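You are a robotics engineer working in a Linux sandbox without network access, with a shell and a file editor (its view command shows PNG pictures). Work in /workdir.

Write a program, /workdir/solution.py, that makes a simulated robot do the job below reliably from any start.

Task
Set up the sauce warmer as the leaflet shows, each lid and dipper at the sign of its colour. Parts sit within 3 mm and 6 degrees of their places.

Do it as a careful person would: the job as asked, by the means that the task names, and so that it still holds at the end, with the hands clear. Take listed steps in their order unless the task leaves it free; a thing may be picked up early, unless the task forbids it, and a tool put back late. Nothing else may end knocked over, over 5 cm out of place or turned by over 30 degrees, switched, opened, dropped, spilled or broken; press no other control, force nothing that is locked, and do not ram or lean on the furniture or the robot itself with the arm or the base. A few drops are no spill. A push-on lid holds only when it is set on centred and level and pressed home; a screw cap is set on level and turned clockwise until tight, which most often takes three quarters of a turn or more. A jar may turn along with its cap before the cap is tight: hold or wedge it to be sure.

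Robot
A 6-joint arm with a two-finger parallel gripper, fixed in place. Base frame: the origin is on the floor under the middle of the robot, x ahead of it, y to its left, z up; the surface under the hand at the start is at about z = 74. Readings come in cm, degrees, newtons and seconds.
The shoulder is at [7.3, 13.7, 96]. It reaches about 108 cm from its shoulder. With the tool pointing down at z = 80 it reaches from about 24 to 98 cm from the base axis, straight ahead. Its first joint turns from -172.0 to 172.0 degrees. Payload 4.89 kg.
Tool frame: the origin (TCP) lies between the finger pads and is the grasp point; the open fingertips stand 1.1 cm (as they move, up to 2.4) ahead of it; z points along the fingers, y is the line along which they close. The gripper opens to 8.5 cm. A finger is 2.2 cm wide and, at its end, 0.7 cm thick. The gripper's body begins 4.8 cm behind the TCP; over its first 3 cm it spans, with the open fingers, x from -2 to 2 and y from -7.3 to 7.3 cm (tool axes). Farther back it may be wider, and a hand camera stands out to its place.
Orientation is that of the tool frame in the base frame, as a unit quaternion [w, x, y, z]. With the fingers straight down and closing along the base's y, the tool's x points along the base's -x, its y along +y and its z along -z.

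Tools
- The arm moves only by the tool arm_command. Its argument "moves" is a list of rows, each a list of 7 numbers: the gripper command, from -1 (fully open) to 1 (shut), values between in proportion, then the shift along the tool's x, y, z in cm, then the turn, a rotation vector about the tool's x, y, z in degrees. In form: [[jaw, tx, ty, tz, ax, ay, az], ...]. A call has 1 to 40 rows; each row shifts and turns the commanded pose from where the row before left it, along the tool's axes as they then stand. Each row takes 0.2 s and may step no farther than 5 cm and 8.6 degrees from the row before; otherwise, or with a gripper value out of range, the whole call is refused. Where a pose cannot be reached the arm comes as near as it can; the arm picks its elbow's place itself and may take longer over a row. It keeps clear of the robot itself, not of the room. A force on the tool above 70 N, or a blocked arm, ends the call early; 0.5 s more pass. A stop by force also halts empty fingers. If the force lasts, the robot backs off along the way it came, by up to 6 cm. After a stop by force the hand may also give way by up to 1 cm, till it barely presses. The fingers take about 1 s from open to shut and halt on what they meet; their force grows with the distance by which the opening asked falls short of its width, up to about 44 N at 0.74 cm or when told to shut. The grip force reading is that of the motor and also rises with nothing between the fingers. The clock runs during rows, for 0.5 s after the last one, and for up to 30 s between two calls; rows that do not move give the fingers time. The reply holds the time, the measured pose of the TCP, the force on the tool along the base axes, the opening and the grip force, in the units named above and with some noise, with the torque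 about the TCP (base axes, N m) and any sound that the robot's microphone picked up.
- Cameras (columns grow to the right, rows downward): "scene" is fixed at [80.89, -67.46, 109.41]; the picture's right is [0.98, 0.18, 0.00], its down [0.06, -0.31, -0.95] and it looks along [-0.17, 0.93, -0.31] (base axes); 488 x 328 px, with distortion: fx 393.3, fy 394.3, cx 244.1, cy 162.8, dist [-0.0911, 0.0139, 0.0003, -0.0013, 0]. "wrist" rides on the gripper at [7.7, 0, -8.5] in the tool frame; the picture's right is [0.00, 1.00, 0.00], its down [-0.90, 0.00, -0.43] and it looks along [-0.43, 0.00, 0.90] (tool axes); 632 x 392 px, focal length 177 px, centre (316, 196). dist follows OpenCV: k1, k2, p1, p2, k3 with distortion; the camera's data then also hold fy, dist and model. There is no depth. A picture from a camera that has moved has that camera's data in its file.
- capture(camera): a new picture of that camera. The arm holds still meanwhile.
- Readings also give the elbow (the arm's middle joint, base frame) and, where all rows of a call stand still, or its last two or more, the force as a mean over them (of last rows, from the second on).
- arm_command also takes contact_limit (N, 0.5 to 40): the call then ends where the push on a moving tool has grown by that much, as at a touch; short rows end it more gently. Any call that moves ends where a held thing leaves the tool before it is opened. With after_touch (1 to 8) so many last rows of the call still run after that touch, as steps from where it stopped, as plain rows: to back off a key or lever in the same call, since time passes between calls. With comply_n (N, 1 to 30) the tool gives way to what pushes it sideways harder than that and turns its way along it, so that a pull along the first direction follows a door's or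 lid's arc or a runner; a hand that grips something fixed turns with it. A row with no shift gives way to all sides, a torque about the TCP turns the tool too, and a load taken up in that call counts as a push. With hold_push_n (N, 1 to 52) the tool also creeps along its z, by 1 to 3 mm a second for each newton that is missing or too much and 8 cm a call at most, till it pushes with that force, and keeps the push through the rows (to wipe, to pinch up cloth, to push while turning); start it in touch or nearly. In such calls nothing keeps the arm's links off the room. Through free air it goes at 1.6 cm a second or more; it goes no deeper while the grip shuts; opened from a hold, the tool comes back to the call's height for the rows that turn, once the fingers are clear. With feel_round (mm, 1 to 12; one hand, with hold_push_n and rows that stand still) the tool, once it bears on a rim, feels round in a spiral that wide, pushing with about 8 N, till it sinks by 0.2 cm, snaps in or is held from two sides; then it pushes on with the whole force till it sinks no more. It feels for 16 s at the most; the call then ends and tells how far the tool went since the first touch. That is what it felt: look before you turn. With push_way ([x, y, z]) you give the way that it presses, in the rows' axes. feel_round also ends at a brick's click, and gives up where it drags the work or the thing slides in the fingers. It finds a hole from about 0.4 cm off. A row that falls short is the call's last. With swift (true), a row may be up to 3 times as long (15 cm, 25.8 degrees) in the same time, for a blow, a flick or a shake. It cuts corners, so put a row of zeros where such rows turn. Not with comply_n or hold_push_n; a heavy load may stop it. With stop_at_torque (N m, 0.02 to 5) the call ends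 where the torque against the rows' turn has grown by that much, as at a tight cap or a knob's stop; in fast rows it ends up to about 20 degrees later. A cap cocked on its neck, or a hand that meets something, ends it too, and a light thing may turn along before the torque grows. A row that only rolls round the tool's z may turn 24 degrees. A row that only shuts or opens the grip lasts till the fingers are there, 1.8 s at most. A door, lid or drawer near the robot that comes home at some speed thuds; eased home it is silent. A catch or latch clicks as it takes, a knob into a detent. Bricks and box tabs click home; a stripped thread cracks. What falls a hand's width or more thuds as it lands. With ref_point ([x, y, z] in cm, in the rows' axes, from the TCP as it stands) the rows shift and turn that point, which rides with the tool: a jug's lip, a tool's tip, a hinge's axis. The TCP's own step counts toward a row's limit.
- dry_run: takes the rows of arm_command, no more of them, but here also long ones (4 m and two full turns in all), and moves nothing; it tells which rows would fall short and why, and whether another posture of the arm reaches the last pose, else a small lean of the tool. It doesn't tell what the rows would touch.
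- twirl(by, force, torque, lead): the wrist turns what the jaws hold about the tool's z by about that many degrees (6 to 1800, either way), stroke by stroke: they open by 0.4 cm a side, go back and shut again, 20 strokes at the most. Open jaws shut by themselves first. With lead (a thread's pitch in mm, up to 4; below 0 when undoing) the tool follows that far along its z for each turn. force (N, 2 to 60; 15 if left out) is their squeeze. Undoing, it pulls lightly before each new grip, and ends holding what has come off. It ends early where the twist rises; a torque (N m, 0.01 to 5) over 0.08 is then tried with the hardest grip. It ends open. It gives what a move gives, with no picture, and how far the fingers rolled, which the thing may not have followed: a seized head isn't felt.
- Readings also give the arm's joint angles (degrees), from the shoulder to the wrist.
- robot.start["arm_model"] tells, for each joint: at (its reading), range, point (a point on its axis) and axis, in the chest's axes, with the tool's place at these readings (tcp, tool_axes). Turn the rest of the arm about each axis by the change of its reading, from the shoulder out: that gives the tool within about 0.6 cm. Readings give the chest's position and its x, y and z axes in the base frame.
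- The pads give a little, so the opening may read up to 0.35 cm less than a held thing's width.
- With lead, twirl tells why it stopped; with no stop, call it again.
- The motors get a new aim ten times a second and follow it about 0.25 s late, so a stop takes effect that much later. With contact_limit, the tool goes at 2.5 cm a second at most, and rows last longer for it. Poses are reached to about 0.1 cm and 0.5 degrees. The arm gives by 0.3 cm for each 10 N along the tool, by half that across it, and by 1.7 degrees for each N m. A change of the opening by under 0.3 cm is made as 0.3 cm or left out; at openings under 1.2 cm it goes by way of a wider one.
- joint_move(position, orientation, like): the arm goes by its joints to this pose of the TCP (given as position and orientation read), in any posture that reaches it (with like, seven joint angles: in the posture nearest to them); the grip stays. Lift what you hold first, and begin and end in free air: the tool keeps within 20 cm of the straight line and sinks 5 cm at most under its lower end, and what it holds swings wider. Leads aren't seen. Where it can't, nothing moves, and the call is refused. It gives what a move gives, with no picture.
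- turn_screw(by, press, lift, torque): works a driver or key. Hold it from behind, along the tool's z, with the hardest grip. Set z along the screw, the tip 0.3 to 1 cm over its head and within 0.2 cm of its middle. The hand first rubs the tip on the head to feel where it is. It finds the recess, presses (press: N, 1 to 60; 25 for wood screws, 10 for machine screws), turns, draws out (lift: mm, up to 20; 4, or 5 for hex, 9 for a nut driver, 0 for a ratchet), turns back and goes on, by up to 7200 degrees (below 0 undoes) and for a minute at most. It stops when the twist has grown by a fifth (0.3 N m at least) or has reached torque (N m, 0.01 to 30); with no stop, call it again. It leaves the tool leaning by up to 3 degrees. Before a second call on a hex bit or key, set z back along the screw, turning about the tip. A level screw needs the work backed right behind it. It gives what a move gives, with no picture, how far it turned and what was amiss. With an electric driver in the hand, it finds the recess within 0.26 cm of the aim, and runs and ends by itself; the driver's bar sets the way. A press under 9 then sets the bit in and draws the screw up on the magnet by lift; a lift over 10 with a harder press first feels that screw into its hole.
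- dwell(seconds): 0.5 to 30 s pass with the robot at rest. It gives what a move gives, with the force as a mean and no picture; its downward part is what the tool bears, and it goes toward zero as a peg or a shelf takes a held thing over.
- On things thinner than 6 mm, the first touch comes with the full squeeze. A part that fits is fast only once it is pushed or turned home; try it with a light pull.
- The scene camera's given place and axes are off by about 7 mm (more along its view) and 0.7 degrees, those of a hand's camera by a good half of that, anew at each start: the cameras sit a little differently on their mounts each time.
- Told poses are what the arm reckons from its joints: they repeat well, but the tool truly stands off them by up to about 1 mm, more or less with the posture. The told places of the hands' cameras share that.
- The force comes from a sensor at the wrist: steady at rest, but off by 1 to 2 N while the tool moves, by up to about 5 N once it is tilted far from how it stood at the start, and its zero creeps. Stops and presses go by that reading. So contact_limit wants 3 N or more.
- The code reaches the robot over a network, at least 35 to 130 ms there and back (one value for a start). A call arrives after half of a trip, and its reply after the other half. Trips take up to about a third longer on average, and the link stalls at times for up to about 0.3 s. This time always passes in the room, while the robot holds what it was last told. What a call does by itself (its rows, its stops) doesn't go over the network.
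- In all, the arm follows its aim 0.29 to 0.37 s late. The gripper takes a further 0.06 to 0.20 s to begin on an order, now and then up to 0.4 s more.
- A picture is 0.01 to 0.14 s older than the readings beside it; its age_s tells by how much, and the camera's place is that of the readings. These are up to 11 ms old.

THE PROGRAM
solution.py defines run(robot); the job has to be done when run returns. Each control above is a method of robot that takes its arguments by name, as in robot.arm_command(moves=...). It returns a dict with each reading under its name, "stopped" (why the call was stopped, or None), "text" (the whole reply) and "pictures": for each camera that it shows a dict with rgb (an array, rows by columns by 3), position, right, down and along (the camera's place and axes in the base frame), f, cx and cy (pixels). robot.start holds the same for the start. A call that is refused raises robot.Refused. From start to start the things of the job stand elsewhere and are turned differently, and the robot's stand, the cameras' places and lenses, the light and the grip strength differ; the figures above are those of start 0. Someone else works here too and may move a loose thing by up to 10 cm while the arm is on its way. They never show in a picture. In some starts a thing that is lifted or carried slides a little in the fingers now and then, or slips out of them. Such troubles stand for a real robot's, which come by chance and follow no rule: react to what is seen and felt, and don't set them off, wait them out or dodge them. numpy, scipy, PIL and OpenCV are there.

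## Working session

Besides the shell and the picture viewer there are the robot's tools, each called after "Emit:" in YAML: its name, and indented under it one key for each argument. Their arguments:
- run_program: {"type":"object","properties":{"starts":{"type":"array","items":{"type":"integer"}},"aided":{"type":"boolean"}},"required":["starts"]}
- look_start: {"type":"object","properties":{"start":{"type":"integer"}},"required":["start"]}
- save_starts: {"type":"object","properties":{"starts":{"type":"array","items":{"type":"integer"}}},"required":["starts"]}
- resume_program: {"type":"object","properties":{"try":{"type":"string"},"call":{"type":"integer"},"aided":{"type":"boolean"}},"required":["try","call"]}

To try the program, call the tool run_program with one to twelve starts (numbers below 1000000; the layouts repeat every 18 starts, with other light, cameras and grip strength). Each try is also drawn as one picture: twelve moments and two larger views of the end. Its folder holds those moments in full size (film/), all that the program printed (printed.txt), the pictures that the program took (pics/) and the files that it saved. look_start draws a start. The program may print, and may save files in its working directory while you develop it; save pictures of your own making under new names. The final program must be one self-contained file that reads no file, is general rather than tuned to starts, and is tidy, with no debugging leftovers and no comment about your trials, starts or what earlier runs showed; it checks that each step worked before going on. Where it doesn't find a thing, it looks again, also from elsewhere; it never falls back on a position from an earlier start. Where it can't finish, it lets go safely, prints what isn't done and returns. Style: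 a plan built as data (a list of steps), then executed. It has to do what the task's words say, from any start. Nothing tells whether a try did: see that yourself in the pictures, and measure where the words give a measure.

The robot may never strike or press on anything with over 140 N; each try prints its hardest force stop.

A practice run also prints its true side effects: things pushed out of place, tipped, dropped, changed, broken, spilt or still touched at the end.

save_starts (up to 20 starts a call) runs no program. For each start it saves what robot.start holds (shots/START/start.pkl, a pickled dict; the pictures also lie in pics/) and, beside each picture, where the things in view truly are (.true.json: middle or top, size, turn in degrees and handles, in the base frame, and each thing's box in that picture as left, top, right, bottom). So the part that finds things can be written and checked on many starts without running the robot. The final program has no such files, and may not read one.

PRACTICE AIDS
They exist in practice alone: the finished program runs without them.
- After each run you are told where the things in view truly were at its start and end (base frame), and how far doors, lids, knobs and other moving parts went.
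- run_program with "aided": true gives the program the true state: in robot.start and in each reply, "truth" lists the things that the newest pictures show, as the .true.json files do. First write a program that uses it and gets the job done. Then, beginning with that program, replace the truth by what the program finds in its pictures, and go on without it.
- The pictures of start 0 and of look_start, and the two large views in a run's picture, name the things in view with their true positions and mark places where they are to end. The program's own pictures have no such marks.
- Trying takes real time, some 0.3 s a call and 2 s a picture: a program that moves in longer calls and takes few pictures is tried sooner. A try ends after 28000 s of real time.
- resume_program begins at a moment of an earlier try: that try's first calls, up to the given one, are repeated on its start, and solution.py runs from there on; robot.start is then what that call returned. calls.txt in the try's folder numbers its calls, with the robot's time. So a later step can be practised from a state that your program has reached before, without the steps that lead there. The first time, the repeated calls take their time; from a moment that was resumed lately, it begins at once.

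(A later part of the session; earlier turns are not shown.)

```bash
cd /workdir; cat src/a_*.py src/b_*.py src/c_*.py src/d_*.py 2>/dev/null | head -700
```

```text
"""Sets up the sauce warmer as its leaflet shows.

Every part is found by fitting a model of its edges to pictures of the hand camera. A grasp is
chosen that is clear of all other things both where the part lies and where it goes. The part is
looked at again in the hand, lowered into its seat by touch, and checked there.

Units are cm, degrees and newtons. A pose is a 4 x 4 matrix, in the robot's base frame unless
its name or comment says otherwise.
"""
import collections
import contextlib
import dataclasses
import functools
import itertools
from dataclasses import dataclass, field

import cv2
import numpy as np
from scipy import ndimage
from scipy.spatial.transform import Rotation


# ---------------------------------------------------------------------------------- geometry

X, Y, Z = np.eye(3)


def shift(*offset):
    pose = np.eye(4)
    pose[:3, 3] = np.ravel(offset)
    return pose


def spin(vector):
    """The turn about a vector by its length in degrees."""
    pose = np.eye(4)
    pose[:3, :3] = cv2.Rodrigues(np.radians(np.asarray(vector, float)))[0]
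    return pose


def spin_of(pose):
    return Rotation.from_matrix(pose[:3, :3]).as_rotvec(degrees=True)


def inverse(pose):
    return np.linalg.inv(pose)


def moved(pose, points):
    return np.asarray(points) @ pose[:3, :3].T + pose[:3, 3]


def norm(vectors):
    return np.linalg.norm(vectors, axis=-1)


def unit(vectors):
    return vectors / np.maximum(norm(vectors), 1e-9)[..., None]


def cross(a, b):
    """The cross product of two single vectors (much quicker than numpy's for these)."""
    return np.array([a[1] * b[2] - a[2] * b[1], a[2] * b[0] - a[0] * b[2], a[0] * b[1] - a[1] * b[0]])


def angle_between(a, b):
    return np.degrees(np.arccos(np.clip(unit(a) @ unit(b), -1, 1)))


def swing(a, b):
    """The shortest turn that takes direction a to direction b, as a vector."""
    return unit(cross(a, b)) * angle_between(a, b)


def nudged(pose, offset=(0, 0, 0), turn=(0, 0, 0), about=None):
    """The pose turned about a point (its own origin if none) and shifted, along the base axes."""
    about = pose[:3, 3] if about is None else about
    return shift(about + offset) @ spin(turn) @ shift(-about) @ pose


def heading(pose):
    return np.degrees(np.arctan2(pose[1, 0], pose[0, 0]))


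def wrapped(degrees):
    return (degrees + 180) % 360 - 180


def gap(pose, goal):
    """How far two poses lie apart, in cm and in degrees."""
    return norm(pose[:3, 3] - goal[:3, 3]), norm(spin_of(inverse(pose) @ goal))


def spaced(a, b, step):
    """Points about one step apart along a line, without its ends."""
    a, b = np.asarray(a, float), np.asarray(b, float)
    count = max(1, round(float(norm(b - a)) / step))
    return a + np.outer((np.arange(count) + 0.5) / count, b - a)


def ring(count):
    """Level directions, evenly spread."""
    angles = np.linspace(0, 2 * np.pi, count, endpoint=False)
    return np.c_[np.cos(angles), np.sin(angles), 0 * angles]


class Shape:
    """Boxes and upright cylinders with cuts through them, and the edges and colours they show."""

    def __init__(self, step=0.35):
        self.step = step
        self.solids, self.cuts = [], []     # rows of: middle, half size, whether round
        self.drums = []                     # round walls, whose outline moves with the view
        self.points, self.tangents = np.zeros((0, 3)), np.zeros((0, 3))
        self.facing = np.zeros((0, 3))      # the side from which alone an edge shows, if any
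        self.patches = {}                   # colour: points on the surface

    def edge(self, points, tangents, facing):
        self.points = np.vstack([self.points, points])
        self.tangents = np.vstack([self.tangents, np.broadcast_to(tangents, points.shape)])
        self.facing = np.vstack([self.facing, np.broadcast_to(facing, points.shape)])

    def line(self, *corners, facing=0):
        for a, b in itertools.pairwise(np.array(corners, float)):
            self.edge(spaced(a, b, self.step), unit(b - a), facing)

    def rectangle(self, x, y, length, width, z, facing=0):
        self.line(*[(x + i * length / 2, y + j * width / 2, z)
                    for i, j in ((1, 1), (-1, 1), (-1, -1), (1, -1), (1, 1))], facing=facing)

    def circle(self, x, y, radius, z, facing=0):
        out = ring(4 * round(1.6 * radius / self.step))
        self.edge(out * radius + (x, y, z), np.cross(Z, out), facing)

    def box(self, x, y, length, width, low, high, edges="", cut=False):
        (self.cuts if cut else self.solids).append(
            (x, y, (low + high) / 2, length / 2, width / 2, (high - low) / 2 + 0.01 * cut, 0))
        for z, facing in self.levels(low, high, edges):
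            self.rectangle(x, y, length, width, z, facing)
        if "side" in edges:
            for i, j in itertools.product((-length / 2, length / 2), (-width / 2, width / 2)):
                self.line((x + i, y + j, low), (x + i, y + j, high))

    def cylinder(self, x, y, radius, low, high, edges="", cut=False):
        (self.cuts if cut else self.solids).append(
            (x, y, (low + high) / 2, radius, radius, (high - low) / 2 + 0.01 * cut, 1))
        for z, facing in self.levels(low, high, edges):
            self.circle(x, y, radius, z, facing)
        if "side" in edges:
            self.drums.append((spaced((x, y, low), (x, y, high), self.step), radius))

    @staticmethod
    def levels(low, high, edges):
        """A sheet shows only the outline of the face that is turned to the eye."""
        named = {"top": [(high, 0)], "foot": [(low, 0)], "sheet": [(high, Z), (low, -Z)]}
        return [level for name in edges.split() for level in named.get(name, [])]

    def paint(self, colour, points):
        self.patches[colour] = np.vstack([self.patches.get(colour, np.zeros((0, 3))), points])

    def edges_from(self, eye):
        """Points and tangents of all edges, hidden or not, for an eye in the shape's frame."""
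        shown = ((eye - self.points) * self.facing).sum(1) >= 0
        points, tangents = [self.points[shown]], [self.tangents[shown]]
        for axis, radius in self.drums:
            to_eye = (eye - axis[0]) * (1, 1, 0)
            cos = radius / max(norm(to_eye), 1e-6)
            if cos < 0.9:
                for side in (-1, 1):
                    out = cos * unit(to_eye) + side * np.sqrt(1 - cos ** 2) * np.cross(Z, unit(to_eye))
                    points.append(axis + radius * out)
                    tangents.append(np.tile(Z, (len(axis), 1)))
        return np.vstack(points), np.vstack(tangents)

    @staticmethod
    def crossings(bodies, starts, ways):
        """How far along each ray it enters and leaves each body."""
        bodies = np.array(bodies)
        at, ways = starts[:, None] - bodies[:, :3], np.where(abs(ways) < 1e-7, 1e-7, ways)[:, None]
        half, is_round = bodies[:, 3:6] * np.sign(ways), bodies[:, 6] > 0
        near, far = (-half - at) / ways, (half - at) / ways
        enter, leave = near.max(-1), far.min(-1)
        a, b = (ways[..., :2] ** 2).sum(-1), (at * ways)[..., :2].sum(-1)
        root = np.sqrt(np.maximum(b * b - a * ((at[..., :2] ** 2).sum(-1) - bodies[:, 3] ** 2), 0))
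        return (np.where(is_round, np.maximum(enter, (-b - root) / a), enter),
                np.where(is_round, np.minimum(leave, (-b + root) / a), leave))

    def hides(self, points, eye):
        """Which points the shape hides from an eye, all in the shape's frame."""
        ways = unit(eye - points)
        enter, leave = self.crossings(self.solids, points, ways)
        enter = np.maximum(enter, 0)
        blocked = (leave - enter > 0.06) & (enter < norm(eye - points)[:, None])
        if self.cuts:
            cut_in, cut_out = self.crossings(self.cuts, points, ways)
            blocked &= ~((cut_in[:, None] < enter[..., None] + 0.05)
                         & (cut_out[:, None] > leave[..., None] - 0.05)).any(-1)
        return blocked.any(-1)

    def distance(self, points):
        """How far points in the shape's frame lie outside it (negative inside)."""
        def nearest(bodies, bore):
            bodies = np.array(bodies)
            at, is_round = points[:, None] - bodies[:, :3], bodies[:, 6] > 0
            x, y, z = np.moveaxis(abs(at) - bodies[:, 3:6], -1, 0)
            x = np.where(is_round, np.hypot(at[..., 0], at[..., 1]) - bodies[:, 3], x)
            over = np.stack([x, np.where(is_round, -np.inf, y), z - bore * is_round])
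            return (np.sqrt((np.maximum(over, 0) ** 2).sum(0)) + np.minimum(over.max(0), 0)).min(1)
        outside = nearest(self.solids, 0)
        return np.maximum(outside, -nearest(self.cuts, 2.0)) if self.cuts else outside

    def outline(self):
        """Points along the rims of all its solids, about 1 cm apart."""
        rims = Shape(step=1.0)
        for x, y, z, a, b, c, is_round in self.solids:
            if is_round:
                rims.cylinder(x, y, a, z - c, z + c, "top foot")
            else:
                rims.box(x, y, 2 * a, 2 * b, z - c, z + c, "top side foot")
        return rims.points

    def bounds(self):
        solids = np.array(self.solids)
        return (solids[:, :3] - solids[:, 3:6]).min(0), (solids[:, :3] + solids[:, 3:6]).max(0)

    def middle(self):
        return np.mean(self.bounds, axis=0)

    def radius(self):
        return norm(self.bounds[1] - self.middle)


# ------------------------------------------------------------------------------------- parts
# A shape's origin is the middle of its foot. The base's x runs along it, its signs are at -y.

TABLE_HEIGHT = 74.0
BOARD_SIZE = np.array([88.0, 34.0])
BOARD_THICKNESS = 1.0
COLOURS = ("red", "green", "yellow")
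PITCH = 9.0                                  # between the three places of the warmer
DECK = 1.8                                   # height of the base's deck
CANDLE_Y, DIPPER_Y, SIGN_Y = -1.0, 6.4, -7.84
PANEL_X, PANEL_HEIGHT, SIGN_HEIGHT = 14.0, 8.0, 4.38
PLATE_THICKNESS, RIM_THICKNESS, POT_HEIGHT, LID_PLUG = 0.5, 0.3, 5.2, 0.5


def either_way(*values):
    return sorted({sign * value for value in values for sign in (-1, 1)})


def board_shape():
    shape = Shape(step=1.5)
    shape.box(0, 0, *BOARD_SIZE, -BOARD_THICKNESS, 0, "top")
    shape.paint("wood", [(x, y, 0) for x in range(-43, 44, 2) for y in range(-16, 17, 4)])
    shape.paint("grey", [(x, y, 0) for x in range(-48, 49, 2) for y in range(-18, 19, 4)
                         if abs(x) > 44 or abs(y) > 17])
    return shape


def leaflet_shape():
    shape = Shape(step=0.7)
    shape.box(0, 14.85, 42.0, 29.7, -0.3, 0, "top")
    shape.paint("white", [(x, y, 0) for x in np.linspace(-20, 20, 21) for y in (0.5, 1.5)]
                + [(x, y, 0) for x in either_way(17, 19, 20.5) for y in (3, 5, 7)])
    return shape


def base_shape():
    shape = Shape(step=0.5)
    shape.box(0, 0, 29.87, 17.47, 0, DECK, "top")
    for x in (-PITCH, 0, PITCH):
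        for y, inner, top in ((CANDLE_Y, 2.29, 2.4), (DIPPER_Y, 1.89, 2.95)):
            shape.cylinder(x, y, inner + 0.3, DECK, top, "top foot")
            shape.cylinder(x, y, inner, DECK, top, "foot", cut=True)
            shape.circle(x, y, inner, top - 0.09)
        shape.box(x, SIGN_Y, 5.92, 1.21, DECK, 2.96, "top side foot")
        shape.box(x, SIGN_Y, 5.34, 0.6, DECK, 2.96, cut=True)
        shape.rectangle(x, SIGN_Y, 5.32, 0.57, 2.8)
    for x in (-PANEL_X, PANEL_X):
        shape.box(x, CANDLE_Y, 1.19, 9.68, DECK, 3.97, "top side foot")
        shape.box(x, CANDLE_Y, 0.64, 9.16, DECK, 3.97, cut=True)
        shape.rectangle(x, CANDLE_Y, 0.62, 9.14, 3.8)
    shape.paint("grey", [(x, y, DECK) for x in (-13, -4.5, 4.5, 13) for y in (-6.5, -3, 2, 5, 8)])
    return shape


def candle_shape():
    shape = Shape(step=0.25)
    shape.cylinder(0, 0, 2.19, 0, 2.18, "top side foot")
    shape.circle(0, 0, 2.0, 2.18)
    shape.paint("white", np.vstack([ring(8) * 1.6, ring(4) * 0.7]) + (0, 0, 2.17))
    return shape


def panel_shape(faces=True):
    """Without its faces, only its corners: all that tells its pose when it is seen edge on."""
    shape = Shape(step=0.3)
    shape.box(0, 0, 0.47, 8.94, 0, PANEL_HEIGHT - 0.02)
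    shape.box(0, 0, 0.47, 3.96, PANEL_HEIGHT - 0.02, 8.95)
    shape.box(0, 0, 0.47, 3.44, 8.95, 9.19)
    corners = [(4.47, 0), (4.47, 7.98), (1.98, 7.98), (1.72, 9.19)]
    corners += [(-y, z) for y, z in corners[::-1]]
    for y, z in corners:
        shape.edge(np.array([(x, y, z) for x in (-0.1, 0, 0.1)]), X, 0)
    for side in (-1, 1) if faces else ():
        x = 0.23 * side
        shape.line(*[(x, y, z) for y, z in corners + corners[:1]])
        for y in either_way(0.8, 2.4):
            shape.line((x, y - 0.19, 2.84), (x, y - 0.19, 6.34), (x, y + 0.19, 6.34),
                       (x, y + 0.19, 2.84), (x, y - 0.19, 2.84), facing=side * X)
    shape.paint("grey", [(0, y, 8.0) for y in either_way(2.6, 3.3, 4)] + [(0, y, 9.1) for y in (-1.3, 0, 1.3)])
    return shape


def plate_shape():
    shape = Shape(step=0.45)
    shape.box(0, 0, 30.46, 9.43, 0, PLATE_THICKNESS, "sheet")
    for x in (-PITCH, 0, PITCH):
        shape.cylinder(x, 0, 3.7, 0, PLATE_THICKNESS, "sheet", cut=True)
    for x in (-PANEL_X, PANEL_X):
        shape.box(x, 0, 0.65, 4.19, 0, PLATE_THICKNESS, "sheet", cut=True)
    shape.paint("grey", [(x, y, PLATE_THICKNESS) for x in (-13, -4.5, 4.5, 13) for y in (-3.5, 3.5)])
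    return shape


def pot_shape():
    shape = Shape(step=0.3)
    shape.cylinder(0, 0, 4.17, POT_HEIGHT - RIM_THICKNESS, POT_HEIGHT - 0.02, "sheet")
    shape.cylinder(0, 0, 3.58, 0, POT_HEIGHT - RIM_THICKNESS, "side")
    shape.cylinder(0, 0, 3.43, 0.15, POT_HEIGHT - 0.02, "top foot", cut=True)
    shape.circle(0, 0, 3.58, 0, facing=-Z)
    shape.paint("grey", np.vstack([ring(12) * 3.8, ring(4) * 2]) + (0, 0, POT_HEIGHT - 0.05))
    return shape


def lid_shape(colour):
    shape = Shape(step=0.25)
    shape.cylinder(0, 0, 3.25, 0, LID_PLUG)
    shape.cylinder(0, 0, 4.1, LID_PLUG, 0.8, "sheet")
    shape.cylinder(0, 0, 1.06, 0.8, 3.1, "top side foot")
    shape.paint(colour, [(x, y, z) for x, y, _ in ring(4) * 0.6 for z in (1.5, 2.7)])
    shape.paint("grey", ring(12) * 3.5 + (0, 0, 0.8))
    return shape


def dipper_shape(colour):
    """The stem stands on the cup's +y side."""
    shape = Shape(step=0.25)
    shape.cylinder(0, 0, 1.78, 0, 3.0, "top side")
    shape.cylinder(0, 0, 1.62, 0.15, 3.0, cut=True)
    shape.circle(0, 0, 1.78, 0, facing=-Z)
    shape.box(0, 1.5, 0.98, 0.22, 3.05, 10.0, "side")
    shape.box(0, 1.5, 1.48, 1.06, 10.08, 13.92, "top side foot")
    shape.paint(colour, [(x, 1.5, z) for x in (-0.35, 0.35) for z in (10.7, 11.6, 12.5, 13.4)])
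    return shape


def sign_shape(colour):
    shape = Shape(step=0.25)
    shape.box(0, 0, 5.14, 0.47, 0, SIGN_HEIGHT, "top side foot")
    shape.paint(colour, [(x, 0, z) for x in (-2.2, -1.1, 0, 1.1, 2.2) for z in (4.0, 3.5, 1.6)])
< truncated lines 366-411 >
...+ min(abs(lean), 75) / 50 + 0.7 * rank, sidle, **traits)
                   for rank, depth in enumerate(depths)]
    return result


def flat_grasps(height, closings, width, leans, **traits):
    """Grasps on the edges of a sheet that lies flat: the fingers' lowest corners are at its far face."""
    result = []
    for grasp in grasps([0 * X], closings, width, either_way(*leans), (0,), 2, grounded=True, **traits):
        down = unit(grasp.tool[:3, 2] * (1, 1, 0))
        corners = moved(grasp.tool, [(x, 0, fingertip(width)) for x in (-1.1, 1.1)])
        lowest = corners[(corners @ (down + 0.01 * Z)).argmax()]
        result.append(dataclasses.replace(grasp, tool=shift(0.1 * down + height * Z - lowest) @ grasp.tool))
    return result


def wedge_grasps():
    """The plate is too wide for the fingers, and too heavy to stay level when pinched off its middle.

    So a bridge between its holes is pinched and raised and, while the far end still rests, the hand
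    leans over until one finger is under the bridge and the other on top.
    """
    result = []
    for side in (-1, 1):
        bridge = np.array([side * PITCH / 2, 0, PLATE_THICKNESS / 2])
        for grasp in grasps([bridge], (X, -X), 1.45, [0], (1.35,)):
            *path, tool = [nudged(shift(-0.5 * Z) @ grasp.tool, lift * Z, -lean * side * Y, bridge)
                           for lift, lean in ((2.0, 13), (2.7, 26), (2.7, 55), (0, 43))]
            result.append(dataclasses.replace(grasp, tool=tool, wedging=(grasp.tool, *path), grounded=True))
    return result


@dataclass(frozen=True, eq=False)
class Kind:
    name: str
    shape: Shape
    symmetry: int           # so many turns about its z leave it the same; 0 if it is round
    rests: tuple            # how it may stand: (turn, heights of its lowest point over the board)
    tumbles: tuple = ()     # the turns in which it may lie after a fall
    grasps: tuple = ()
    stand: Shape = None     # what holds it up at the start
    entry: float = 0.0      # how deep it goes into its seat
    drop: float = 0.0       # how far over its seat the fingers have to let it go
    play: float = 0.0       # how far off the middle of its seat it is sure to go in
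    steady: bool = True     # whether it can be left standing on the board

    def equivalents(self, pose):
        """The poses that are the same as one, for all that shows."""
        return [pose @ spin(turn * Z) for turn in range(0, 360, 360 // (self.symmetry or 24))]

    @property
    def falls(self):
        """The rests in which it may lie on the board or the table."""
        return tuple((turn, [height]) for turn in self.tumbles for height in (0, -BOARD_THICKNESS))

    def slants(self):
        """Turns in which it may lie or lean on other things after a fall."""
        tilts = range(5, 31, 5) if self.shape.radius > 10 else range(20, 180, 25)
        rolls = range(0, 360 // self.symmetry, 45) if self.symmetry else [0]
        leaning = [spin_of(spin(tilt * X) @ spin(roll * Z)) for tilt in tilts for roll in rolls]
        return [0 * X, *self.tumbles, *leaning] if self.tumbles else []


def make_kinds():
    on_board, on_table = (0 * X, [0.0]), (0 * X, [-BOARD_THICKNESS])

    def anywhere(tilt):
        return on_board, on_table, (tilt * X, [-BOARD_THICKNESS])
    rolled = [spin_of(spin((94.5 + 6.5 * np.cos(np.radians(roll))) * X) @ spin(roll * Z))
              for roll in range(0, 360, 40)]
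    both_x, both_y, edge_on = (X, -X), (Y, -Y), panel_shape(faces=False)
    kinds = [
        Kind("leaflet", leaflet_shape(), 1, ((60 * X, [-0.7]),), stand=blocks((0, 14, 41.6, 27, -15, -0.3))),
        Kind("base", base_shape(), 1, (on_board,)),
        Kind("plate", plate_shape(), 2, ((0 * X, [1.5]),), (0 * X,), wedge_grasps(),
             blocks(*[(x, 0, 0.6, 11, -1.5, 0) for x in either_way(PITCH / 2)]), entry=1.2, play=0.04),
        Kind("pot", pot_shape(), 0, anywhere(15), (180 * X, 97 * X),
             grasps([(0, 0, 5.05)], [Y], 8.3, either_way(0, 12, 24, 36), (0.8,), sidles=(-3, 3))
             + grasps([(0, 0, 2.0)], [Y], 7.16, either_way(*range(60, 181, 15)), (0.8,), cost=1),
             entry=4.9, drop=0.9, play=0.05),
        Kind("candle", candle_shape(), 0, anywhere(19), (180 * X, 90 * X),
             grasps([(0, 0, 1.75)], [Y], 4.38, either_way(0, 12, 24, 36, 48, 60), (0.8, 0.45))
             + grasps([(0, 0, 1.0)], [Y], 4.38, either_way(*range(75, 181, 15)), (0.6, 0), cost=1), entry=0.6),
        *(Kind(f"{colour} lid", lid_shape(colour), 0, anywhere(15), (141 * X, 180 * X),
               grasps([(0, 0, 2.4)], [Y], 2.2, either_way(0, 12, 24, 36, 48), (1.15, 0.7)), entry=0.5, play=0.1)
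          for colour in COLOURS),
        *(Kind(f"{colour} sign", sign_shape(colour), 2, (on_board,), (90 * X,),
               grasps([(0, 0, 3.4)], both_x, 5.2, either_way(*range(0, 100, 12)), (1.4, 0.9))
               + grasps(np.outer((0.8, 2.0, 3.2), Z), both_x, 5.2, either_way(*range(45, 181, 15)), (0.3,), cost=0.5)
               + flat_grasps(3.4, both_x, 5.2, (35, 48, 60, 90, 115)),
               blocks((0, 0, 6.1, 1.3, 0, 1.25)), entry=1.2)
          for colour in COLOURS),
        *(Kind(f"{colour} dipper", dipper_shape(colour), 1, (on_board, on_table), rolled,
               grasps([(0, 1.5, 12.2)], both_y, 1.2, either_way(0, 15, 30, 45, 60), (1.5,))
               + grasps([(0, 1.5, 12.2)], both_x, 1.6, either_way(0, 15, 30, 45, 60), (1.5,))
               + grasps([(0, 0, 1.8)], ring(24), 3.6, either_way(40, 50, 62, 75, 90, 105, 120), (0.6,)),
               entry=1.2)
          for colour in COLOURS),
        Kind("panel", panel_shape(), 2, (on_board,), (90 * Y,),
             grasps([(0, 0, 8.0)], both_x, 0.5, either_way(0, 15, 30, 45), (1.5,), profile=edge_on)
             + grasps([(0, y, 7.0) for y in either_way(2.8)], both_x, 0.5, either_way(*range(0, 61, 15)), (1.5,),
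                      cost=1, profile=edge_on)
             + flat_grasps(8.8, both_y, 3.96, (35, 45, 55), rearing=True),
             blocks((0, 0, 1.3, 9.9, 0, 1.6)), entry=2.2, steady=False)]
    return {kind.name: kind for kind in kinds}


# ----------------------------------------------------------------------------------- gripper

FULL_OPENING = 8.5
CAMERA_IN_TOOL = shift(7.65, 0, -8.6) @ spin(-25.46 * Y) @ spin(90 * Z)


def fingertip(opening):
    """How far ahead of the TCP the fingertips stand."""
    return np.sqrt(5.715 ** 2 - (opening / 2 - 0.6) ** 2) - 3.265


def finger_blocks(opening):
    """The fingers, their links and the palm as convex blocks: (outline in y and z, half of x)."""
    y, z = opening / 2, fingertip(opening)
    elbow = (6.4 + 0.17 * y, -6.0 - 0.7 * y)
    right = [([(y, z), (y + 0.75, z), (y + 0.75, z - 3.8), (y, z - 3.8)], 1.1),
             ([(y + 0.7, z - 0.6), (y + 1.4, z - 0.8), (y + 1.45, z - 4.4), (y + 0.7, z - 4.4)], 1.0),
             ([(y + 0.1, z - 3.9), (y + 1.5, z - 3.8), (y + 1.5, z - 5.0), (1.9, -8.6), (0.6, -7.8),
               (y + 0.1, z - 4.6)], 1.95),
             ([(y + 1.4, z - 4.2), (y + 3.0, z - 4.2), (y + 3.45, z - 4.8), elbow,
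               (elbow[0] - 0.6, elbow[1] - 1.2), (3.0, -9.8), (y + 1.4, z - 5.4)], 1.4)]
    left = [([(-a, b) for a, b in outline], half) for outline, half in right]
    palm = [(1.6, -4.9), (3.0, -6.0), (4.3, -9.0), (3.8, -10.5)]
    return right + left + [(palm + [(-a, b) for a, b in palm[::-1]], 1.9)]


@functools.cache
def hand_shape(opening):
    """The gripper roughly, for what it hides from its own camera."""
    tip = fingertip(opening)
    return blocks((0, 0, 3.9, 13, -10, -4.9),
                  *[(0, y, 2.2, 1.4, tip - 4, tip) for y in either_way(opening / 2 + 0.7)],
                  *[(0, y, 3.9, 3.3, -5, tip - 3.9) for y in either_way(opening / 2 + 1.7)])


@functools.cache
def hand_balls(opening):
    """Small balls all over the gripper, its camera and the wrist: rows of x, y, z and radius."""
    balls = []
    for outline, half in finger_blocks(opening):
        fine = half < 1.2
        step, radius = (0.55, 0.0) if fine else (1.2, 0.2)
        rim = np.vstack([np.vstack([a, spaced(a, b, step)])
                         for a, b in itertools.pairwise(outline + outline[:1])])
        sides = np.linspace(-half, half, 3)
        balls += [(x, y, z, radius) for x in sides for y, z in rim]
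        balls += [(x, *np.mean(outline, axis=0), radius) for x in sides]
    balls += [(0, 0, z, 4.0) for z in (-14, -17, -20)] + [(x, y, -11, 0.8) for x, y, _ in 3.2 * ring(12)]
    balls += [(-4.3, y, z, 1.3) for y in (-0.9, 0.9) for z in (-9.6, -11.4)]
    balls += [(8.4, 0, -10.2, 2.1), (6.5, 0, -11.5, 1.5), (4.5, 0, -12.5, 1.5)]
    return np.array(balls)


# ------------------------------------------------------------------------------------ vision

def ramp(values, zero, one):
    return np.clip((values - zero) / (one - zero), 0, 1)


def sample(image, pixels):
    """Interpolated values of an image at an array of pixels of shape (n, m, 2)."""
    return cv2.remap(image, pixels.astype(np.float32), None, cv2.INTER_LINEAR,
                     borderMode=cv2.BORDER_REPLICATE)


class Mount:
    """How the hand camera truly sits, as a pose in the frame of the camera as it is told."""

    def __init__(self):
        self.pose = np.eye(4)


class View:
    """One picture of the hand camera."""

    def __init__(self, picture, opening, mount):
        self.rgb, self.mount = picture["rgb"], mount
        self.focal, self.centre = picture["f"], np.array([picture["cx"], picture["cy"]]) - 0.5
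        self.told = shift(picture["position"])
        axes = np.c_[picture["right"], picture["down"], picture["along"]]
        self.told[:3, :3] = Rotation.from_matrix(axes).as_matrix()
        self.free = self.mask_gripper(opening)
        self.carried = []       # the (shape, pose) in the fingers, which hides things in this view alone

    def mask_gripper(self, opening):
        mask = np.zeros(self.rgb.shape[:2], np.uint8)
        to_camera = inverse(CAMERA_IN_TOOL @ self.mount.pose)
        for outline, half in finger_blocks(opening):
            corners = moved(to_camera, [(x, y, z) for y, z in outline for x in (-half, half)])
            pixels = corners[:, :2] / np.maximum(corners[:, 2:], 0.5) * self.focal + self.centre
            cv2.fillConvexPoly(mask, cv2.convexHull(np.int32(pixels.round())), 1)
        mask[[0, -1]] = mask[:, [0, -1]] = 1
        return ndimage.distance_transform_edt(mask == 0).astype(np.float32)

    @property
    def camera(self):
        return self.told @ self.mount.pose

    @property
    def eye(self):
        return self.camera[:3, 3]

    def tones(self):
        """The picture, smoothed, with edges in shade about as strong as edges in light."""
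        smooth = cv2.GaussianBlur(self.rgb.astype(np.float32), (0, 0), 0.55)
        return np.log(smooth + 0.25 * np.median(smooth))

    @property
    def hsv(self):
        """Hue, saturation and brightness, without the cast that shows on the grey gripper."""
        gripper = self.rgb[ndimage.binary_erosion(self.free == 0, iterations=8)].mean(0)
        balanced = np.float32(self.rgb * (gripper[1] / gripper / 255))
        return cv2.cvtColor(cv2.GaussianBlur(balanced, (0, 0), 0.7), cv2.COLOR_RGB2HSV)

    def colours(self):
        """For each colour, how well each pixel fits it."""
        hue, strength, light = cv2.split(self.hsv)

        def hued(middle, half):
            return ramp(abs(wrapped(hue - middle)), half + 5, half) * ramp(light, 0.06, 0.12)
        grey = ramp(strength, 0.27, 0.17)
        return {"red": hued(3, 13) * ramp(strength, 0.42, 0.55),
                "green": hued(118, 30) * ramp(strength, 0.22, 0.35),
                "yellow": hued(45, 7) * ramp(strength, 0.52, 0.64),
                "wood": hued(39, 7) * ramp(strength, 0.18, 0.26),
                "grey": grey, "white": grey * ramp(light / np.median(light), 0.9, 1.25)}

    def project(self, points):
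        """Pixels and depths of points."""
        local = moved(inverse(self.camera), points)
        depth = np.maximum(local[..., 2], 0.01)
        return local[..., :2] / depth[..., None] * self.focal + self.centre, depth

    def directions(self, points, tangents):
        """The pixels of edge points, and the ways along and across their edges in the picture."""
        pixels = self.project(points)[0]
        along = unit(self.project(points + 0.05 * tangents)[0] - pixels)
        return pixels, along, np.c_[-along[:, 1], along[:, 0]]

    def shows(self, pixels, margin=0):
        """Which pixels lie in the picture and off the gripper."""
        column = np.clip(pixels[..., 0].round(), 0, self.free.shape[1] - 1).astype(int)
        row = np.clip(pixels[..., 1].round(), 0, self.free.shape[0] - 1).astype(int)
        return self.free[row, column] > margin

    def sees(self, points, bodies):
        """Which points are in the picture and not behind any of the (shape, pose) bodies."""
        seen, eye = self.shows(self.project(points)[0]), self.eye
        ways = unit(points - eye)
        for shape, pose in [*bodies, *self.carried]:
            to_body = moved(pose, shape.middle) - eye
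            near = seen & (norm(np.cross(ways, to_body)) < shape.radius)
            if near.any():
                to_shape = inverse(pose)
                seen[near] = ~shape.hides(moved(to_shape, points[near]), moved(to_shape, eye))
        return seen

    def edges_of(self, shape, pose, others):
        """The visible edge points of a shape and their tangents, in the shape's frame."""
        points, tangents = shape.edges_from(moved(inverse(pose), self.eye))
        placed, turned = moved(pose, points), tangents @ pose[:3, :3].T
        pixels, _, across = self.directions(placed, turned)
        keep = norm(np.cross(unit(placed - self.eye), turned)) > 0.25
        keep &= self.shows(pixels + 3 * across) & self.shows(pixels - 3 * across)
        keep[keep] = self.sees(placed[keep], [(shape, pose), *others])
        _, apart = np.unique(pixels[keep] // 1.5 @ (1, 1000), return_index=True)
        return points[keep][apart], tangents[keep][apart]

    def measure(self, points, tangents, reach):
        """Looks across modelled edges for the picture's edges, as far as reach pixels.

        Gives for each point the offset found in pixels, how clear the edge is (0 to 1), and how
        fast the point's pixel crosses the edge when the point shifts along the base axes.
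        """
        (pixels, along, across), depth = self.directions(points, tangents), self.project(points)[1]
        steps = np.arange(-round(2 * reach) - 2, round(2 * reach) + 3) / 2
        lines = pixels[:, None] + steps[:, None] * across[:, None]
        before, middle, after = (sample(self.tones, lines + side * along[:, None])
                                 for side in (-1.2, 0, 1.2))
        profile = (before + middle + after) / 3
        slope = norm(profile[:, 2:] - profile[:, :-2])
```

```bash
cd /workdir; sed -n 125,185p src/b_parts.py; echo ......; sed -n 108,152p src/d_vision.py
```

```text
def sign_shape(colour):
    shape = Shape(step=0.25)
    shape.box(0, 0, 5.14, 0.47, 0, SIGN_HEIGHT, "top side foot")
    shape.paint(colour, [(x, 0, z) for x in (-2.2, -1.1, 0, 1.1, 2.2) for z in (4.0, 3.5, 1.6)])
    return shape


def blocks(*boxes):
    shape = Shape()
    for box in boxes:
        shape.box(*box)
    return shape


def table_shape():
    """The board, the table under it and the wall behind it, in the board's frame."""
    return blocks((0, 0, *BOARD_SIZE, -BOARD_THICKNESS, 0), (0, 20, 146, 79, -5, -BOARD_THICKNESS),
                  (0, 62, 200, 8, -5, 80))


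@dataclass(frozen=True, eq=False)
class Grasp:
    """A way to hold a part: the tool's pose in the part's frame."""
    tool: np.ndarray
    width: float
    cost: float
    sidle: float = 0.0              # the fingers come in from this far along the tool's x
    wedging: tuple = ()             # the tool's poses from closing the fingers on, if it then leans over
    grounded: bool = False          # the fingertips go down to what the part lies on
    rearing: bool = False           # the part is stood up on its foot before it is lifted
    profile: Shape = None           # what shows of the part in the fingers, if that is not its shape

    @property
    def first(self):
        """The tool's pose in which the fingers close."""
        return self.wedging[0] if self.wedging else self.tool

    @property
    def opening(self):
        return min(self.width + (0.95 if self.grounded else 1.2), FULL_OPENING)


def grasps(points, closings, width, leans, depths, cost=0.0, sidles=(0.0,), **traits):
    """Grasps from above, leaning about the closing line, with the tips some depth past a point."""
    result = []
    for point, closing, lean, sidle in itertools.product(points, closings, leans, sidles):
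        axes = np.eye(4)
        axes[:3, :3] = np.c_[cross(Z, closing), closing, -Z]
        result += [Grasp(shift(point) @ axes @ spin(lean * Y) @ shift(0, 0, depth - fingertip(width)),
                         width, cost + min(abs(lean), 75) / 50 + 0.7 * rank, sidle, **traits)
                   for rank, depth in enumerate(depths)]
    return result


def flat_grasps(height, closings, width, leans, **traits):
    """Grasps on the edges of a sheet that lies flat: the fingers' lowest corners are at its far face."""
    result = []
    for grasp in grasps([0 * X], closings, width, either_way(*leans), (0,), 2, grounded=True, **traits):
        down = unit(grasp.tool[:3, 2] * (1, 1, 0))
        corners = moved(grasp.tool, [(x, 0, fingertip(width)) for x in (-1.1, 1.1)])
......
        """The visible edge points of a shape and their tangents, in the shape's frame."""
        points, tangents = shape.edges_from(moved(inverse(pose), self.eye))
        placed, turned = moved(pose, points), tangents @ pose[:3, :3].T
        pixels, _, across = self.directions(placed, turned)
        keep = norm(np.cross(unit(placed - self.eye), turned)) > 0.25
        keep &= self.shows(pixels + 3 * across) & self.shows(pixels - 3 * across)
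        keep[keep] = self.sees(placed[keep], [(shape, pose), *others])
        _, apart = np.unique(pixels[keep] // 1.5 @ (1, 1000), return_index=True)
        return points[keep][apart], tangents[keep][apart]

    def measure(self, points, tangents, reach):
        """Looks across modelled edges for the picture's edges, as far as reach pixels.

        Gives for each point the offset found in pixels, how clear the edge is (0 to 1), and how
        fast the point's pixel crosses the edge when the point shifts along the base axes.
        """
        (pixels, along, across), depth = self.directions(points, tangents), self.project(points)[1]
        steps = np.arange(-round(2 * reach) - 2, round(2 * reach) + 3) / 2
        lines = pixels[:, None] + steps[:, None] * across[:, None]
        before, middle, after = (sample(self.tones, lines + side * along[:, None])
                                 for side in (-1.2, 0, 1.2))
        profile = (before + middle + after) / 3
        slope = norm(profile[:, 2:] - profile[:, :-2])
        drift = norm(after - before)[:, 1:-1] / 2.4
        steps = steps[1:-1]
        peak = (slope[:, 1:-1] >= slope[:, 2:]) & (slope[:, 1:-1] > slope[:, :-2])
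        clear = ramp(slope, 0.02, 0.1) * ramp(drift / (slope + 1e-6), 0.55, 0.25)
        merit = peak * (clear * np.sqrt(slope) * np.exp(-(steps / reach) ** 2))[:, 1:-1]
        rows, best = np.arange(len(points)), merit.argmax(1) + 1
        a, b, c = (slope[rows, best + k] for k in (-1, 0, 1))
        offset = steps[best] + 0.25 * np.clip((a - c) / np.minimum(a - 2 * b + c, -1e-9), -1, 1)
        rate = np.c_[across * self.focal, -(across * (pixels - self.centre)).sum(1)] / depth[:, None]
        return offset, clear[rows, best] * (merit.max(1) > 0), rate @ self.camera[:3, :3].T


def edge_equations(view, pose, pivot, edges, reach):
    """Weighted equations for a small shift and turn of a shape about a point of its own, from one view."""
    points = moved(pose, edges[0])
    offset, clear, rate = view.measure(points, edges[1] @ pose[:3, :3].T, reach)
    weight = np.sqrt(clear / (1 + (offset / (0.4 * reach)) ** 2))
    rate = rate * weight[:, None]
    arms = points - moved(pose, pivot)
    return np.c_[rate, np.radians(np.cross(arms, rate))], offset * weight, points
```

```bash
cd /workdir; cat src/e_search.py src/f_arm.py
```

```text
SURE = 0.33         # from this support on, a thing counts as found


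def fit(shape, pose, views, others=(), give=(1, 1, 1, 10, 10, 10), reaches=(4, 3, 2, 1.5, 1.2),
        axes=np.eye(3), pivot=None):
    """The pose near the given one at which the shape's edges meet those of the pictures.

    give tells how far it may be expected to shift along the axes and to turn about them, round
    the pivot or else its middle.
    """
    pivot = shape.middle if pivot is None else pivot
    frame = np.kron(np.eye(2), axes)
    stiffness = frame @ np.diag(1 / np.square(give, dtype=float)) @ frame.T
    total = np.zeros(6)
    for reach in reaches:
        edges = [view.edges_of(shape, pose, others) for view in views]
        for _ in range(3):
            matrix, vector = stiffness.copy(), -stiffness @ total
            for view, seen in zip(views, edges):
                if len(seen[0]):
                    rows, offsets, _ = edge_equations(view, pose, pivot, seen, reach)
                    matrix += rows.T @ rows / reach
                    vector += rows.T @ offsets / reach
            step = np.linalg.solve(matrix, vector)
            total += step
            pose = nudged(pose, step[:3], step[3:], moved(pose, pivot))
    return pose


@dataclass(frozen=True)
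class Match:
    """How well pictures bear out a shape at a pose: its edges and its colours, each from 0 to 1."""
    pose: np.ndarray
    edges: float
    colours: float
    shown: float        # how much of it the pictures would show, all added up

    @property
    def support(self):
        return self.edges * self.colours


def match(shape, pose, views, others=()):
    met, count, agreed = 0.0, 0, {colour: [] for colour in shape.patches}
    for view in views:
        points, tangents = view.edges_of(shape, pose, others)
        if len(points):
            offset, clear, _ = view.measure(moved(pose, points), tangents @ pose[:3, :3].T, 1.5)
            met += (clear * ramp(abs(offset), 1.4, 0.6)).sum()
            count += len(points)
        for colour, patch in shape.patches.items():
            patch = moved(pose, patch)
            patch = patch[view.sees(patch, others)]
            if len(patch):
                agreed[colour] += list(sample(view.colours[colour], view.project(patch)[0][None])[0])
    coloured = min((np.mean(values) for values in agreed.values() if values), default=1.0)
    return Match(pose, met / (count + 10), ramp(coloured, 0.15, 0.65), count / len(shape.points))


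def fitted(shape, guess, views, others=(), **options):
    return match(shape, fit(shape, guess, views, others, **options), views, others)


class Glance:
    """A view of a part in the fingers. Its methods take and give the part's pose in the tool's frame.

    One view tells little about distance. But between the pads a part all but only slides straight
    up or down, under its weight or a push, and turns about the closing line.
    """

    def __init__(self, shape, view, tool, others):
        self.shape, self.view, self.tool, self.others = shape, view, tool, others
        self.plumb = spin(np.degrees(np.arctan2(-tool[2, 0], -tool[2, 2])) * Y)[:3, :3]     # its z is down

    def match(self, held):
        return match(self.shape, self.tool @ held, [self.view], self.others)

    def fit(self, held, give, reaches=(2, 1.5, 1.2)):
        return inverse(self.tool) @ fit(self.shape, self.tool @ held, [self.view], self.others, give, reaches,
                                        self.tool[:3, :3] @ self.plumb, inverse(held)[:3, 3])

    def doubt(self, offsets, turn):
        """How much better than no slide a slide has to explain the pictures."""
        return 0.07 + 0.04 * np.hypot(norm(offsets @ self.plumb / (0.1, 0.3, 0.5)), turn / 5) ** 0.7

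    def slides(self, held):
        """A few poses after a slide that is large enough to show plainly, all with strong edges."""
        view, pose = self.view, self.tool @ held
        outline, tangents = view.edges_of(self.shape, pose, self.others)
        if not len(outline):
            return []
        some = slice(None, None, len(outline) // 60 + 1)
        outline, tangents = outline[some], tangents[some]
        before, _, across = view.directions(moved(pose, outline), tangents @ pose[:3, :3].T)
        grid = np.mgrid[-0.18:0.19:0.06, 0:1, -1.2:1.51:0.07][:, :, 0].T @ self.plumb.T
        offsets, angles, merits = grid.reshape(-1, 3), np.arange(-24, 24.1, 0.5), []
        for angle in angles:
            pixels, _ = view.project(moved(self.tool, moved(spin(angle * Y) @ held, outline) + offsets[:, None]))
            slope = norm(sample(view.tones, pixels + across / 2) - sample(view.tones, pixels - across / 2))
            merits.append(np.where(view.shows(pixels), np.tanh(slope / 0.1), 0.3).mean(1) - self.doubt(offsets, angle))
        merits = np.reshape(merits, (-1, *grid.shape[:2]))
        peaks = np.where(merits == ndimage.maximum_filter(merits, (11, 7, 13)), merits, -1).ravel()
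        guesses = [shift(offsets[index % len(offsets)]) @ spin(angles[index // len(offsets)] * Y) @ held
                   for index in np.argsort(-peaks)[:4]]
        return [slid for slid in (self.fit(guess, (0.02, 0.05, 0.07, 1, 1.5, 1)) for guess in guesses)
                if abs(((view.project(moved(self.tool @ slid, outline))[0] - before) * across).sum(1)).max() > 1.8]


def likeliest_hold(held, slides, glances):
    def merit(option):
        matches, slide = [glance.match(option) for glance in glances], option @ inverse(held)
        doubt = 0 if option is held else glances[0].doubt(slide[:3, 3], norm(spin_of(slide)))
        return np.mean([found.edges * (1 + found.colours) / 2 for found in matches]) - doubt
    return max([held, *slides], key=merit)


def calibrate(mount, shape, pose, views):
    """Finds how the camera sits on the hand from views of one shape; gives the shape's pose."""
    stiffness = np.diag(1 / np.square([3, 3, 3, 1, 1, 10] + [0.5] * 6))
    for reach in (7, 6, 5, 4, 3, 2, 1.5, 1.2, 1.2):
        edges = [view.edges_of(shape, pose, ()) for view in views]
        for _ in range(4):
            matrix, vector = stiffness.copy(), np.zeros(12)
            for view, seen in zip(views, edges):
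                rows, offsets, points = edge_equations(view, pose, shape.middle, seen, reach)
                axes, rate = view.camera[:3, :3], rows[:, :3]
                rows = np.c_[rows, -rate @ axes, -np.radians(np.cross(points - view.eye, rate)) @ axes]
                matrix += rows.T @ rows
                vector += rows.T @ offsets
            step = np.linalg.solve(matrix, vector)
            pose = nudged(pose, step[:3], step[3:6], moved(pose, shape.middle))
            mount.pose = mount.pose @ shift(step[6:9]) @ spin(step[9:])
    return pose


class Sweep:
    """Level slices through a region, each holding the edges and colours that views see there.

    Only what truly lies in a slice falls on the same cells from all views, so sliding a shape's
    level edges over the slices finds it without a first guess.
    """

    def __init__(self, views, frame, low, high, cell=0.25):
        self.views, self.frame, self.cell = views, frame, cell
        x, y = np.meshgrid(*[np.arange(a, b, cell) for a, b in zip(low, high)])
        self.grid, self.slices = np.dstack([x, y, 0 * x]), {}

    def slice(self, level):
        if level not in self.slices:
            points = np.float32(moved(self.frame, self.grid + 2 * level * self.cell * Z))
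            sums, weights = {}, 0.03
            for view in self.views:
                pixels, _ = view.project(points)
                ways = points - view.eye
                nearness = 120 * self.cell * ways[..., 2] / (ways ** 2).sum(-1)
                weight = np.float32(view.shows(pixels, 4) * np.square(nearness ** 2))
                tones = sample(view.tones, pixels)
                dx, dy = (cv2.Sobel(tones, -1, *order, scale=1 / 8) for order in ((1, 0), (0, 1)))
                xx, yy, xy = (np.einsum("ijk,ijk->ij", a, b) for a, b in ((dx, dx), (dy, dy), (dx, dy)))
                layers = {name: sample(image, pixels) for name, image in view.colours.items()}
                layers.update(cos=(xx - yy) / (xx + yy + 0.003), sin=2 * xy / (xx + yy + 0.003))
                for name, layer in layers.items():
                    sums[name] = sums.get(name, 0) + layer * weight
                weights += weight
            self.slices[level] = {name: cv2.GaussianBlur(layer / weights, (0, 0), 0.6)
                                  for name, layer in sums.items()}
        return self.slices[level]

    def gather(self, name, points, weights, window):
        """For each cell of a window, the weighted mean of a layer at points laid out from it."""
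        (top, bottom), (left, right) = window
        total = np.zeros((bottom - top, right - left), np.float32)
        for (x, y, level), weight in zip(np.rint(points / self.cell / (1, 1, 2)).astype(int), weights):
            row, column = max(top + y, 0), max(left + x, 0)
            part = self.slice(level)[name][row:max(bottom + y, 0), column:max(right + x, 0)]
            total[row - top - y:, column - left - x:][:len(part), :part.shape[1]] += float(weight) * part
        return total / len(points)

    def score(self, shape, lie, allowed):
        """The score at each allowed cell for a shape that lies in a given way over it."""
        whole = [(0, size) for size in allowed.shape]
        score = allowed * np.min([self.gather(colour, moved(lie, patch), np.ones(len(patch)), whole)
                                  for colour, patch in shape.patches.items()], axis=0)
        score *= score > 0.2
        if score.any():
            window = [(cells.min(), cells.max() + 1) for cells in np.nonzero(score)]
            eye = moved(inverse(lie), 500 * Z)
            points, tangents = shape.edges_from(eye)
            tangents = tangents @ lie[:3, :3].T
            keep = np.flatnonzero((abs(tangents[:, 2]) < 0.7) & ~shape.hides(points, eye))
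            keep = keep[::len(keep) // 200 + 1]
            points, doubled = moved(lie, points[keep]), 2 * np.arctan2(tangents[keep, 1], tangents[keep, 0])
            score[tuple(slice(*span) for span in window)] *= (
                0.15 - self.gather("cos", points, np.cos(doubled), window)
                - self.gather("sin", points, np.sin(doubled), window))
        return score

    def guesses(self, shape, lies, count, taken=()):
        """The likeliest poses of a shape whose middle is not over a (shape, pose) body in taken."""
        allowed = np.ones(self.grid.shape[:2], bool)
        for body, pose in taken:
            local = moved(inverse(pose) @ self.frame, self.grid)
            if abs(pose[2, 2]) > 0.7:
                allowed &= ((local < body.bounds[0]) | (local > body.bounds[1]))[..., :2].any(-1)
        best, which = np.zeros(allowed.shape, np.float32), np.zeros(allowed.shape, int)
        for index, lie in enumerate(lies):
            score = self.score(shape, lie, allowed)
            which[score > best] = index
            best = np.maximum(best, score)
        rows, columns = np.nonzero((best == ndimage.maximum_filter(best, 7)) & (best > 0.04))
        around = cv2.dilate(best, np.uint8(abs(np.hypot(*np.mgrid[-5:6, -5:6]) - 4.5) < 0.6))
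        order = np.argsort((0.85 * around - best)[rows, columns])[:count]       # peaks before ridges
        return [self.frame @ shift(self.grid[row, column]) @ lies[which[row, column]]
                for row, column in zip(rows[order], columns[order])]


def ways_to_lie(kind, turn, height):
    """Poses of a part at rest, headed every way, with its coloured spot over the origin."""
    shape, pose = kind.shape, spin(turn)
    spot = moved(pose, next(iter(shape.patches.values()))).mean(0)
    points = moved(pose, shape.outline)
    pose = shift(-spot[0], -spot[1], height - points[:, 2].min()) @ pose
    upright = abs(pose[2, 2]) > 0.999
    if kind.symmetry == 0:
        turns = [0] if upright else np.arange(0, 360, 30 if pose[2, 2] > 0.9 else 15)
    else:
        step = min(15, 40 / norm((points - spot)[:, :2]).max())
        turns = np.arange(0, 360 / kind.symmetry if upright else 360, max(step, 3))
    return [spin(angle * Z) @ pose for angle in turns]


def overlaps(shape, pose, others, taken, depth=0.25):
    """Whether a shape reaches into one of the other (shape, pose) bodies, or lies within a taken one."""
    def inside(point, body):
        return (np.minimum(point - body.bounds[0], body.bounds[1] - point) > -0.3).all()
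    return (any(body.distance(moved(inverse(at) @ pose, shape.outline)).min() < -depth for body, at in others)
            or any(inside(moved(inverse(at) @ pose, shape.middle), body) for body, at in taken))


def fit_at_rest(shape, guess, views, others, give):
    """The match of a part that may be shifted by give and tilted; if all but upright, it is upright."""
    found = fitted(shape, guess, views, others, give=(*give, 8, 8, 8))
    tilt = swing(found.pose[:3, 2], Z)
    if np.radians(norm(tilt)) * shape.radius > 0.35:
        return found
    upright = nudged(found.pose, turn=tilt, about=moved(found.pose, shape.middle))
    return fitted(shape, upright, views, others, give=(*give, 0.1, 0.1, 8), reaches=(2, 1.5, 1.2))


def search(sweep, kind, rests, count, others, taken, along=()):
    """The matches of up to count parts of a kind that lie in one of the rests, the best first.

    The other bodies may hide a part, as may those along with it, whose poses are in its frame.
    """
    shape, candidates, found = kind.shape, [], []
    for turn, heights in rests:
        lies = [lie for height in heights for lie in ways_to_lie(kind, turn, height)]
        for guess in sweep.guesses(shape, lies, count + 2, taken):
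            if not overlaps(shape, guess, others, taken, depth=0.25 * len(heights)):
                hiding = [*others, *((body, guess @ at) for body, at in along)]
                candidates.append(fit_at_rest(shape, guess, sweep.views, hiding, (1, 1, 0.2 * len(heights))))
    for candidate in sorted(candidates, key=lambda candidate: -candidate.support):
        chosen = [(shape, other.pose) for other in found]
        if (len(found) < count and candidate.support > SURE and candidate.shown > 0.3
                and not overlaps(shape, candidate.pose, [*others, *chosen], [*taken, *chosen], depth=0.4)):
            found.append(candidate)
    return found


def right_way_up(pose, views):
    """The pose of a sign, turned about its face if need be so that its word is in the upper half."""
    turned = pose @ shift(0, 0, SIGN_HEIGHT) @ spin(180 * Y)
    band = np.mgrid[-2:2.01:0.1, 0:1, 2.6:3.51:0.15].reshape(3, -1).T

    def lettering(pose):
        pixels = [view.project(moved(pose, band))[0] for view in views]
        return np.median([sample(view.tones, at[None])[0].std(0).sum() for view, at in zip(views, pixels)])
    return max(pose, turned, key=lettering)


# --------------------------------------------------------------------------------------- arm

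class Trouble(Exception):
    """Something did not go as planned; the step may be tried again."""


class BadHold(Trouble):
    """The part in the hand has to be put down and taken anew."""


class Missing(Trouble):
    """Things are not where they were thought to be."""

    def __init__(self, things, reason=None):
        super().__init__(reason or "not where it was: " + ", ".join(thing.kind.name for thing in things))
        self.things = things


def tool_pose(position, yaw, lean=(0, 0, 0)):
    """The tool pointing down, its camera behind it as seen along yaw, then leaned by a turn."""
    return shift(position) @ spin(lean) @ spin(yaw * Z) @ spin(180 * Y)


def yaw_and_lean(pose):
    lean = swing(-Z, pose[:3, 2])
    return heading(spin(-lean) @ pose @ spin(-180 * Y)), lean


def line(start, goal, step=3.0):
    """Poses along a straight move, a step apart at most."""
    offset, turn = goal[:3, 3] - start[:3, 3], spin_of(goal @ inverse(start))
    count = int(max(norm(offset) / step, norm(turn) / min(8.0, 4 * step))) + 1
    return [nudged(start, offset * k / count, turn * k / count) for k in range(1, count + 1)]


class Links:
    """The arm's inverse kinematics in the posture it starts in: elbow up, wrist outward."""

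    MAST = (-5.0, -14.0)        # stands on the pedestal, behind the arm
    # for angles of the first joint, how far the upper arm can lean back before it nears the mast
    LEAN_BACK = (-5, 20, 30, 42, 72, 100, 115), (50, 37, 23, 16, 14.5, 5, 0)

    def __init__(self, start):
        model = start["arm_model"]
        point, axis = np.array(model["point"]) + start["chest position"], np.array(model["axis"])
        sideways, tcp = axis[1], np.add(model["tcp"], start["chest position"])

        def in_plane(vector):
            return norm(vector - sideways * (vector @ sideways))
        self.shoulder = point[0]
        self.upper, self.fore = in_plane(point[3] - point[1]), in_plane(point[4] - point[3])
        self.offset = (point[5] - point[0]) @ sideways
        self.hand = (tcp - point[5]) @ axis[6]
        self.knuckle = in_plane(tcp - self.hand * axis[6] - point[5])

    def solve(self, pose):
        """For a tool pose: room left to the arm's limits, last joint angle, points along the arm."""
        along = pose[:3, 2]
        wrist = pose[:3, 3] - self.hand * along - self.shoulder
        turn = np.arctan2(wrist[1], wrist[0]) - np.arcsin(min(1, self.offset / np.hypot(*wrist[:2])))
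        out, sideways = np.array([np.cos(turn), np.sin(turn), 0]), np.array([-np.sin(turn), np.cos(turn), 0])
        back = unit(cross(sideways, along))
        joint = wrist + self.knuckle * back
        forearm_end = joint - self.offset * sideways
        span = norm(forearm_end)
        roll = np.degrees(np.arctan2(cross(back, pose[:3, 0]) @ along, back @ pose[:3, 0]))
        foot = (self.upper ** 2 - self.fore ** 2 + span ** 2) / (2 * span)
        elbow = unit(forearm_end) * foot + cross(unit(forearm_end), sideways) * np.sqrt(
            max(self.upper ** 2 - foot ** 2, 0))
        points = self.shoulder + [wrist, (wrist + joint) / 2, joint, (joint + forearm_end) / 2,
                                  *(forearm_end + np.outer(np.arange(6) / 5, elbow - forearm_end))]
        lean_back = np.degrees(np.arctan2(-elbow @ out, elbow[2]))
        room = min(self.upper + self.fore - 1.0 - span, span - 15.0, forearm_end @ out - 5.0,
                   (168 - abs(roll)) / 3, (60 - abs(angle_between(sideways, along) - 90)) / 3,
                   norm(points[:8, :2] - self.MAST).min() - 12.0,
                   (np.interp(np.degrees(turn), *self.LEAN_BACK) - lean_back) / 2)
        return room, roll, points


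class Arm:
    """The robot's controls in terms of poses, and its latest readings."""

    def __init__(self, robot):
        self.robot, self.links, self.mount = robot, Links(robot.start), Mount()
        self.jaw = -1.0
        self.note(robot.start)

    def note(self, reply):
        w, x, y, z = reply["orientation"]
        self.pose = shift(reply["position"])
        self.pose[:3, :3] = Rotation.from_quat([x, y, z, w]).as_matrix()
        self.opening, self.force = reply["gripper_width"], np.array(reply["ft_force"])
        self.stopped = reply["stopped"] or ("out of reach" if "out of reach" in reply["text"] else None)

    def rows(self, poses):
        steps = [inverse(a) @ b for a, b in itertools.pairwise([self.pose, *poses])]
        return [[self.jaw, *step[:3, 3].tolist(), *spin_of(step).tolist()] for step in steps]

    def can_follow(self, route, then):
        """Whether the arm can go along a route, and then on to up to ten poses."""
        some = route[::-(len(route) // 30 + 1)][::-1]
        return "fall short" not in self.robot.dry_run(moves=self.rows([*some, *then]))["text"]

    def follow(self, poses, **options):
        """Goes through poses that lie a row apart. Tells whether it got through without a stop."""
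        rows = self.rows(poses)
        for start in range(0, len(rows), 40):
            self.note(self.robot.arm_command(moves=rows[start:start + 40], **options))
            if self.stopped:
                return False
        return True

    def glide(self, *legs, **options):
        """Goes straight from goal to goal, each given with its step. Tells whether it got through."""
        poses = [self.pose]
        for goal, step in legs:
            poses += [*line(poses[-1], goal, step), goal]
        return self.follow(poses[1:], **options)

    def settle(self, goal, points):
        """Goes to a pose near by, again and again till some points of the tool are well in line."""
        for _ in range(4):
            if norm((moved(self.pose, points) - moved(goal, points)) * (1, 1, 0.3)).max() < 0.06:
                break
            if not self.glide((goal, 0.5)):
                raise Trouble(f"the arm was stopped: {self.stopped}")

    def set_opening(self, opening):
        self.jaw = float(np.clip(1 - 2 * opening / FULL_OPENING, -1, 1))
        self.follow([self.pose, self.pose])

    def look(self):
        picture = self.robot.capture(camera="wrist")["pictures"]["wrist"]
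        return View(picture, self.opening, self.mount)
```

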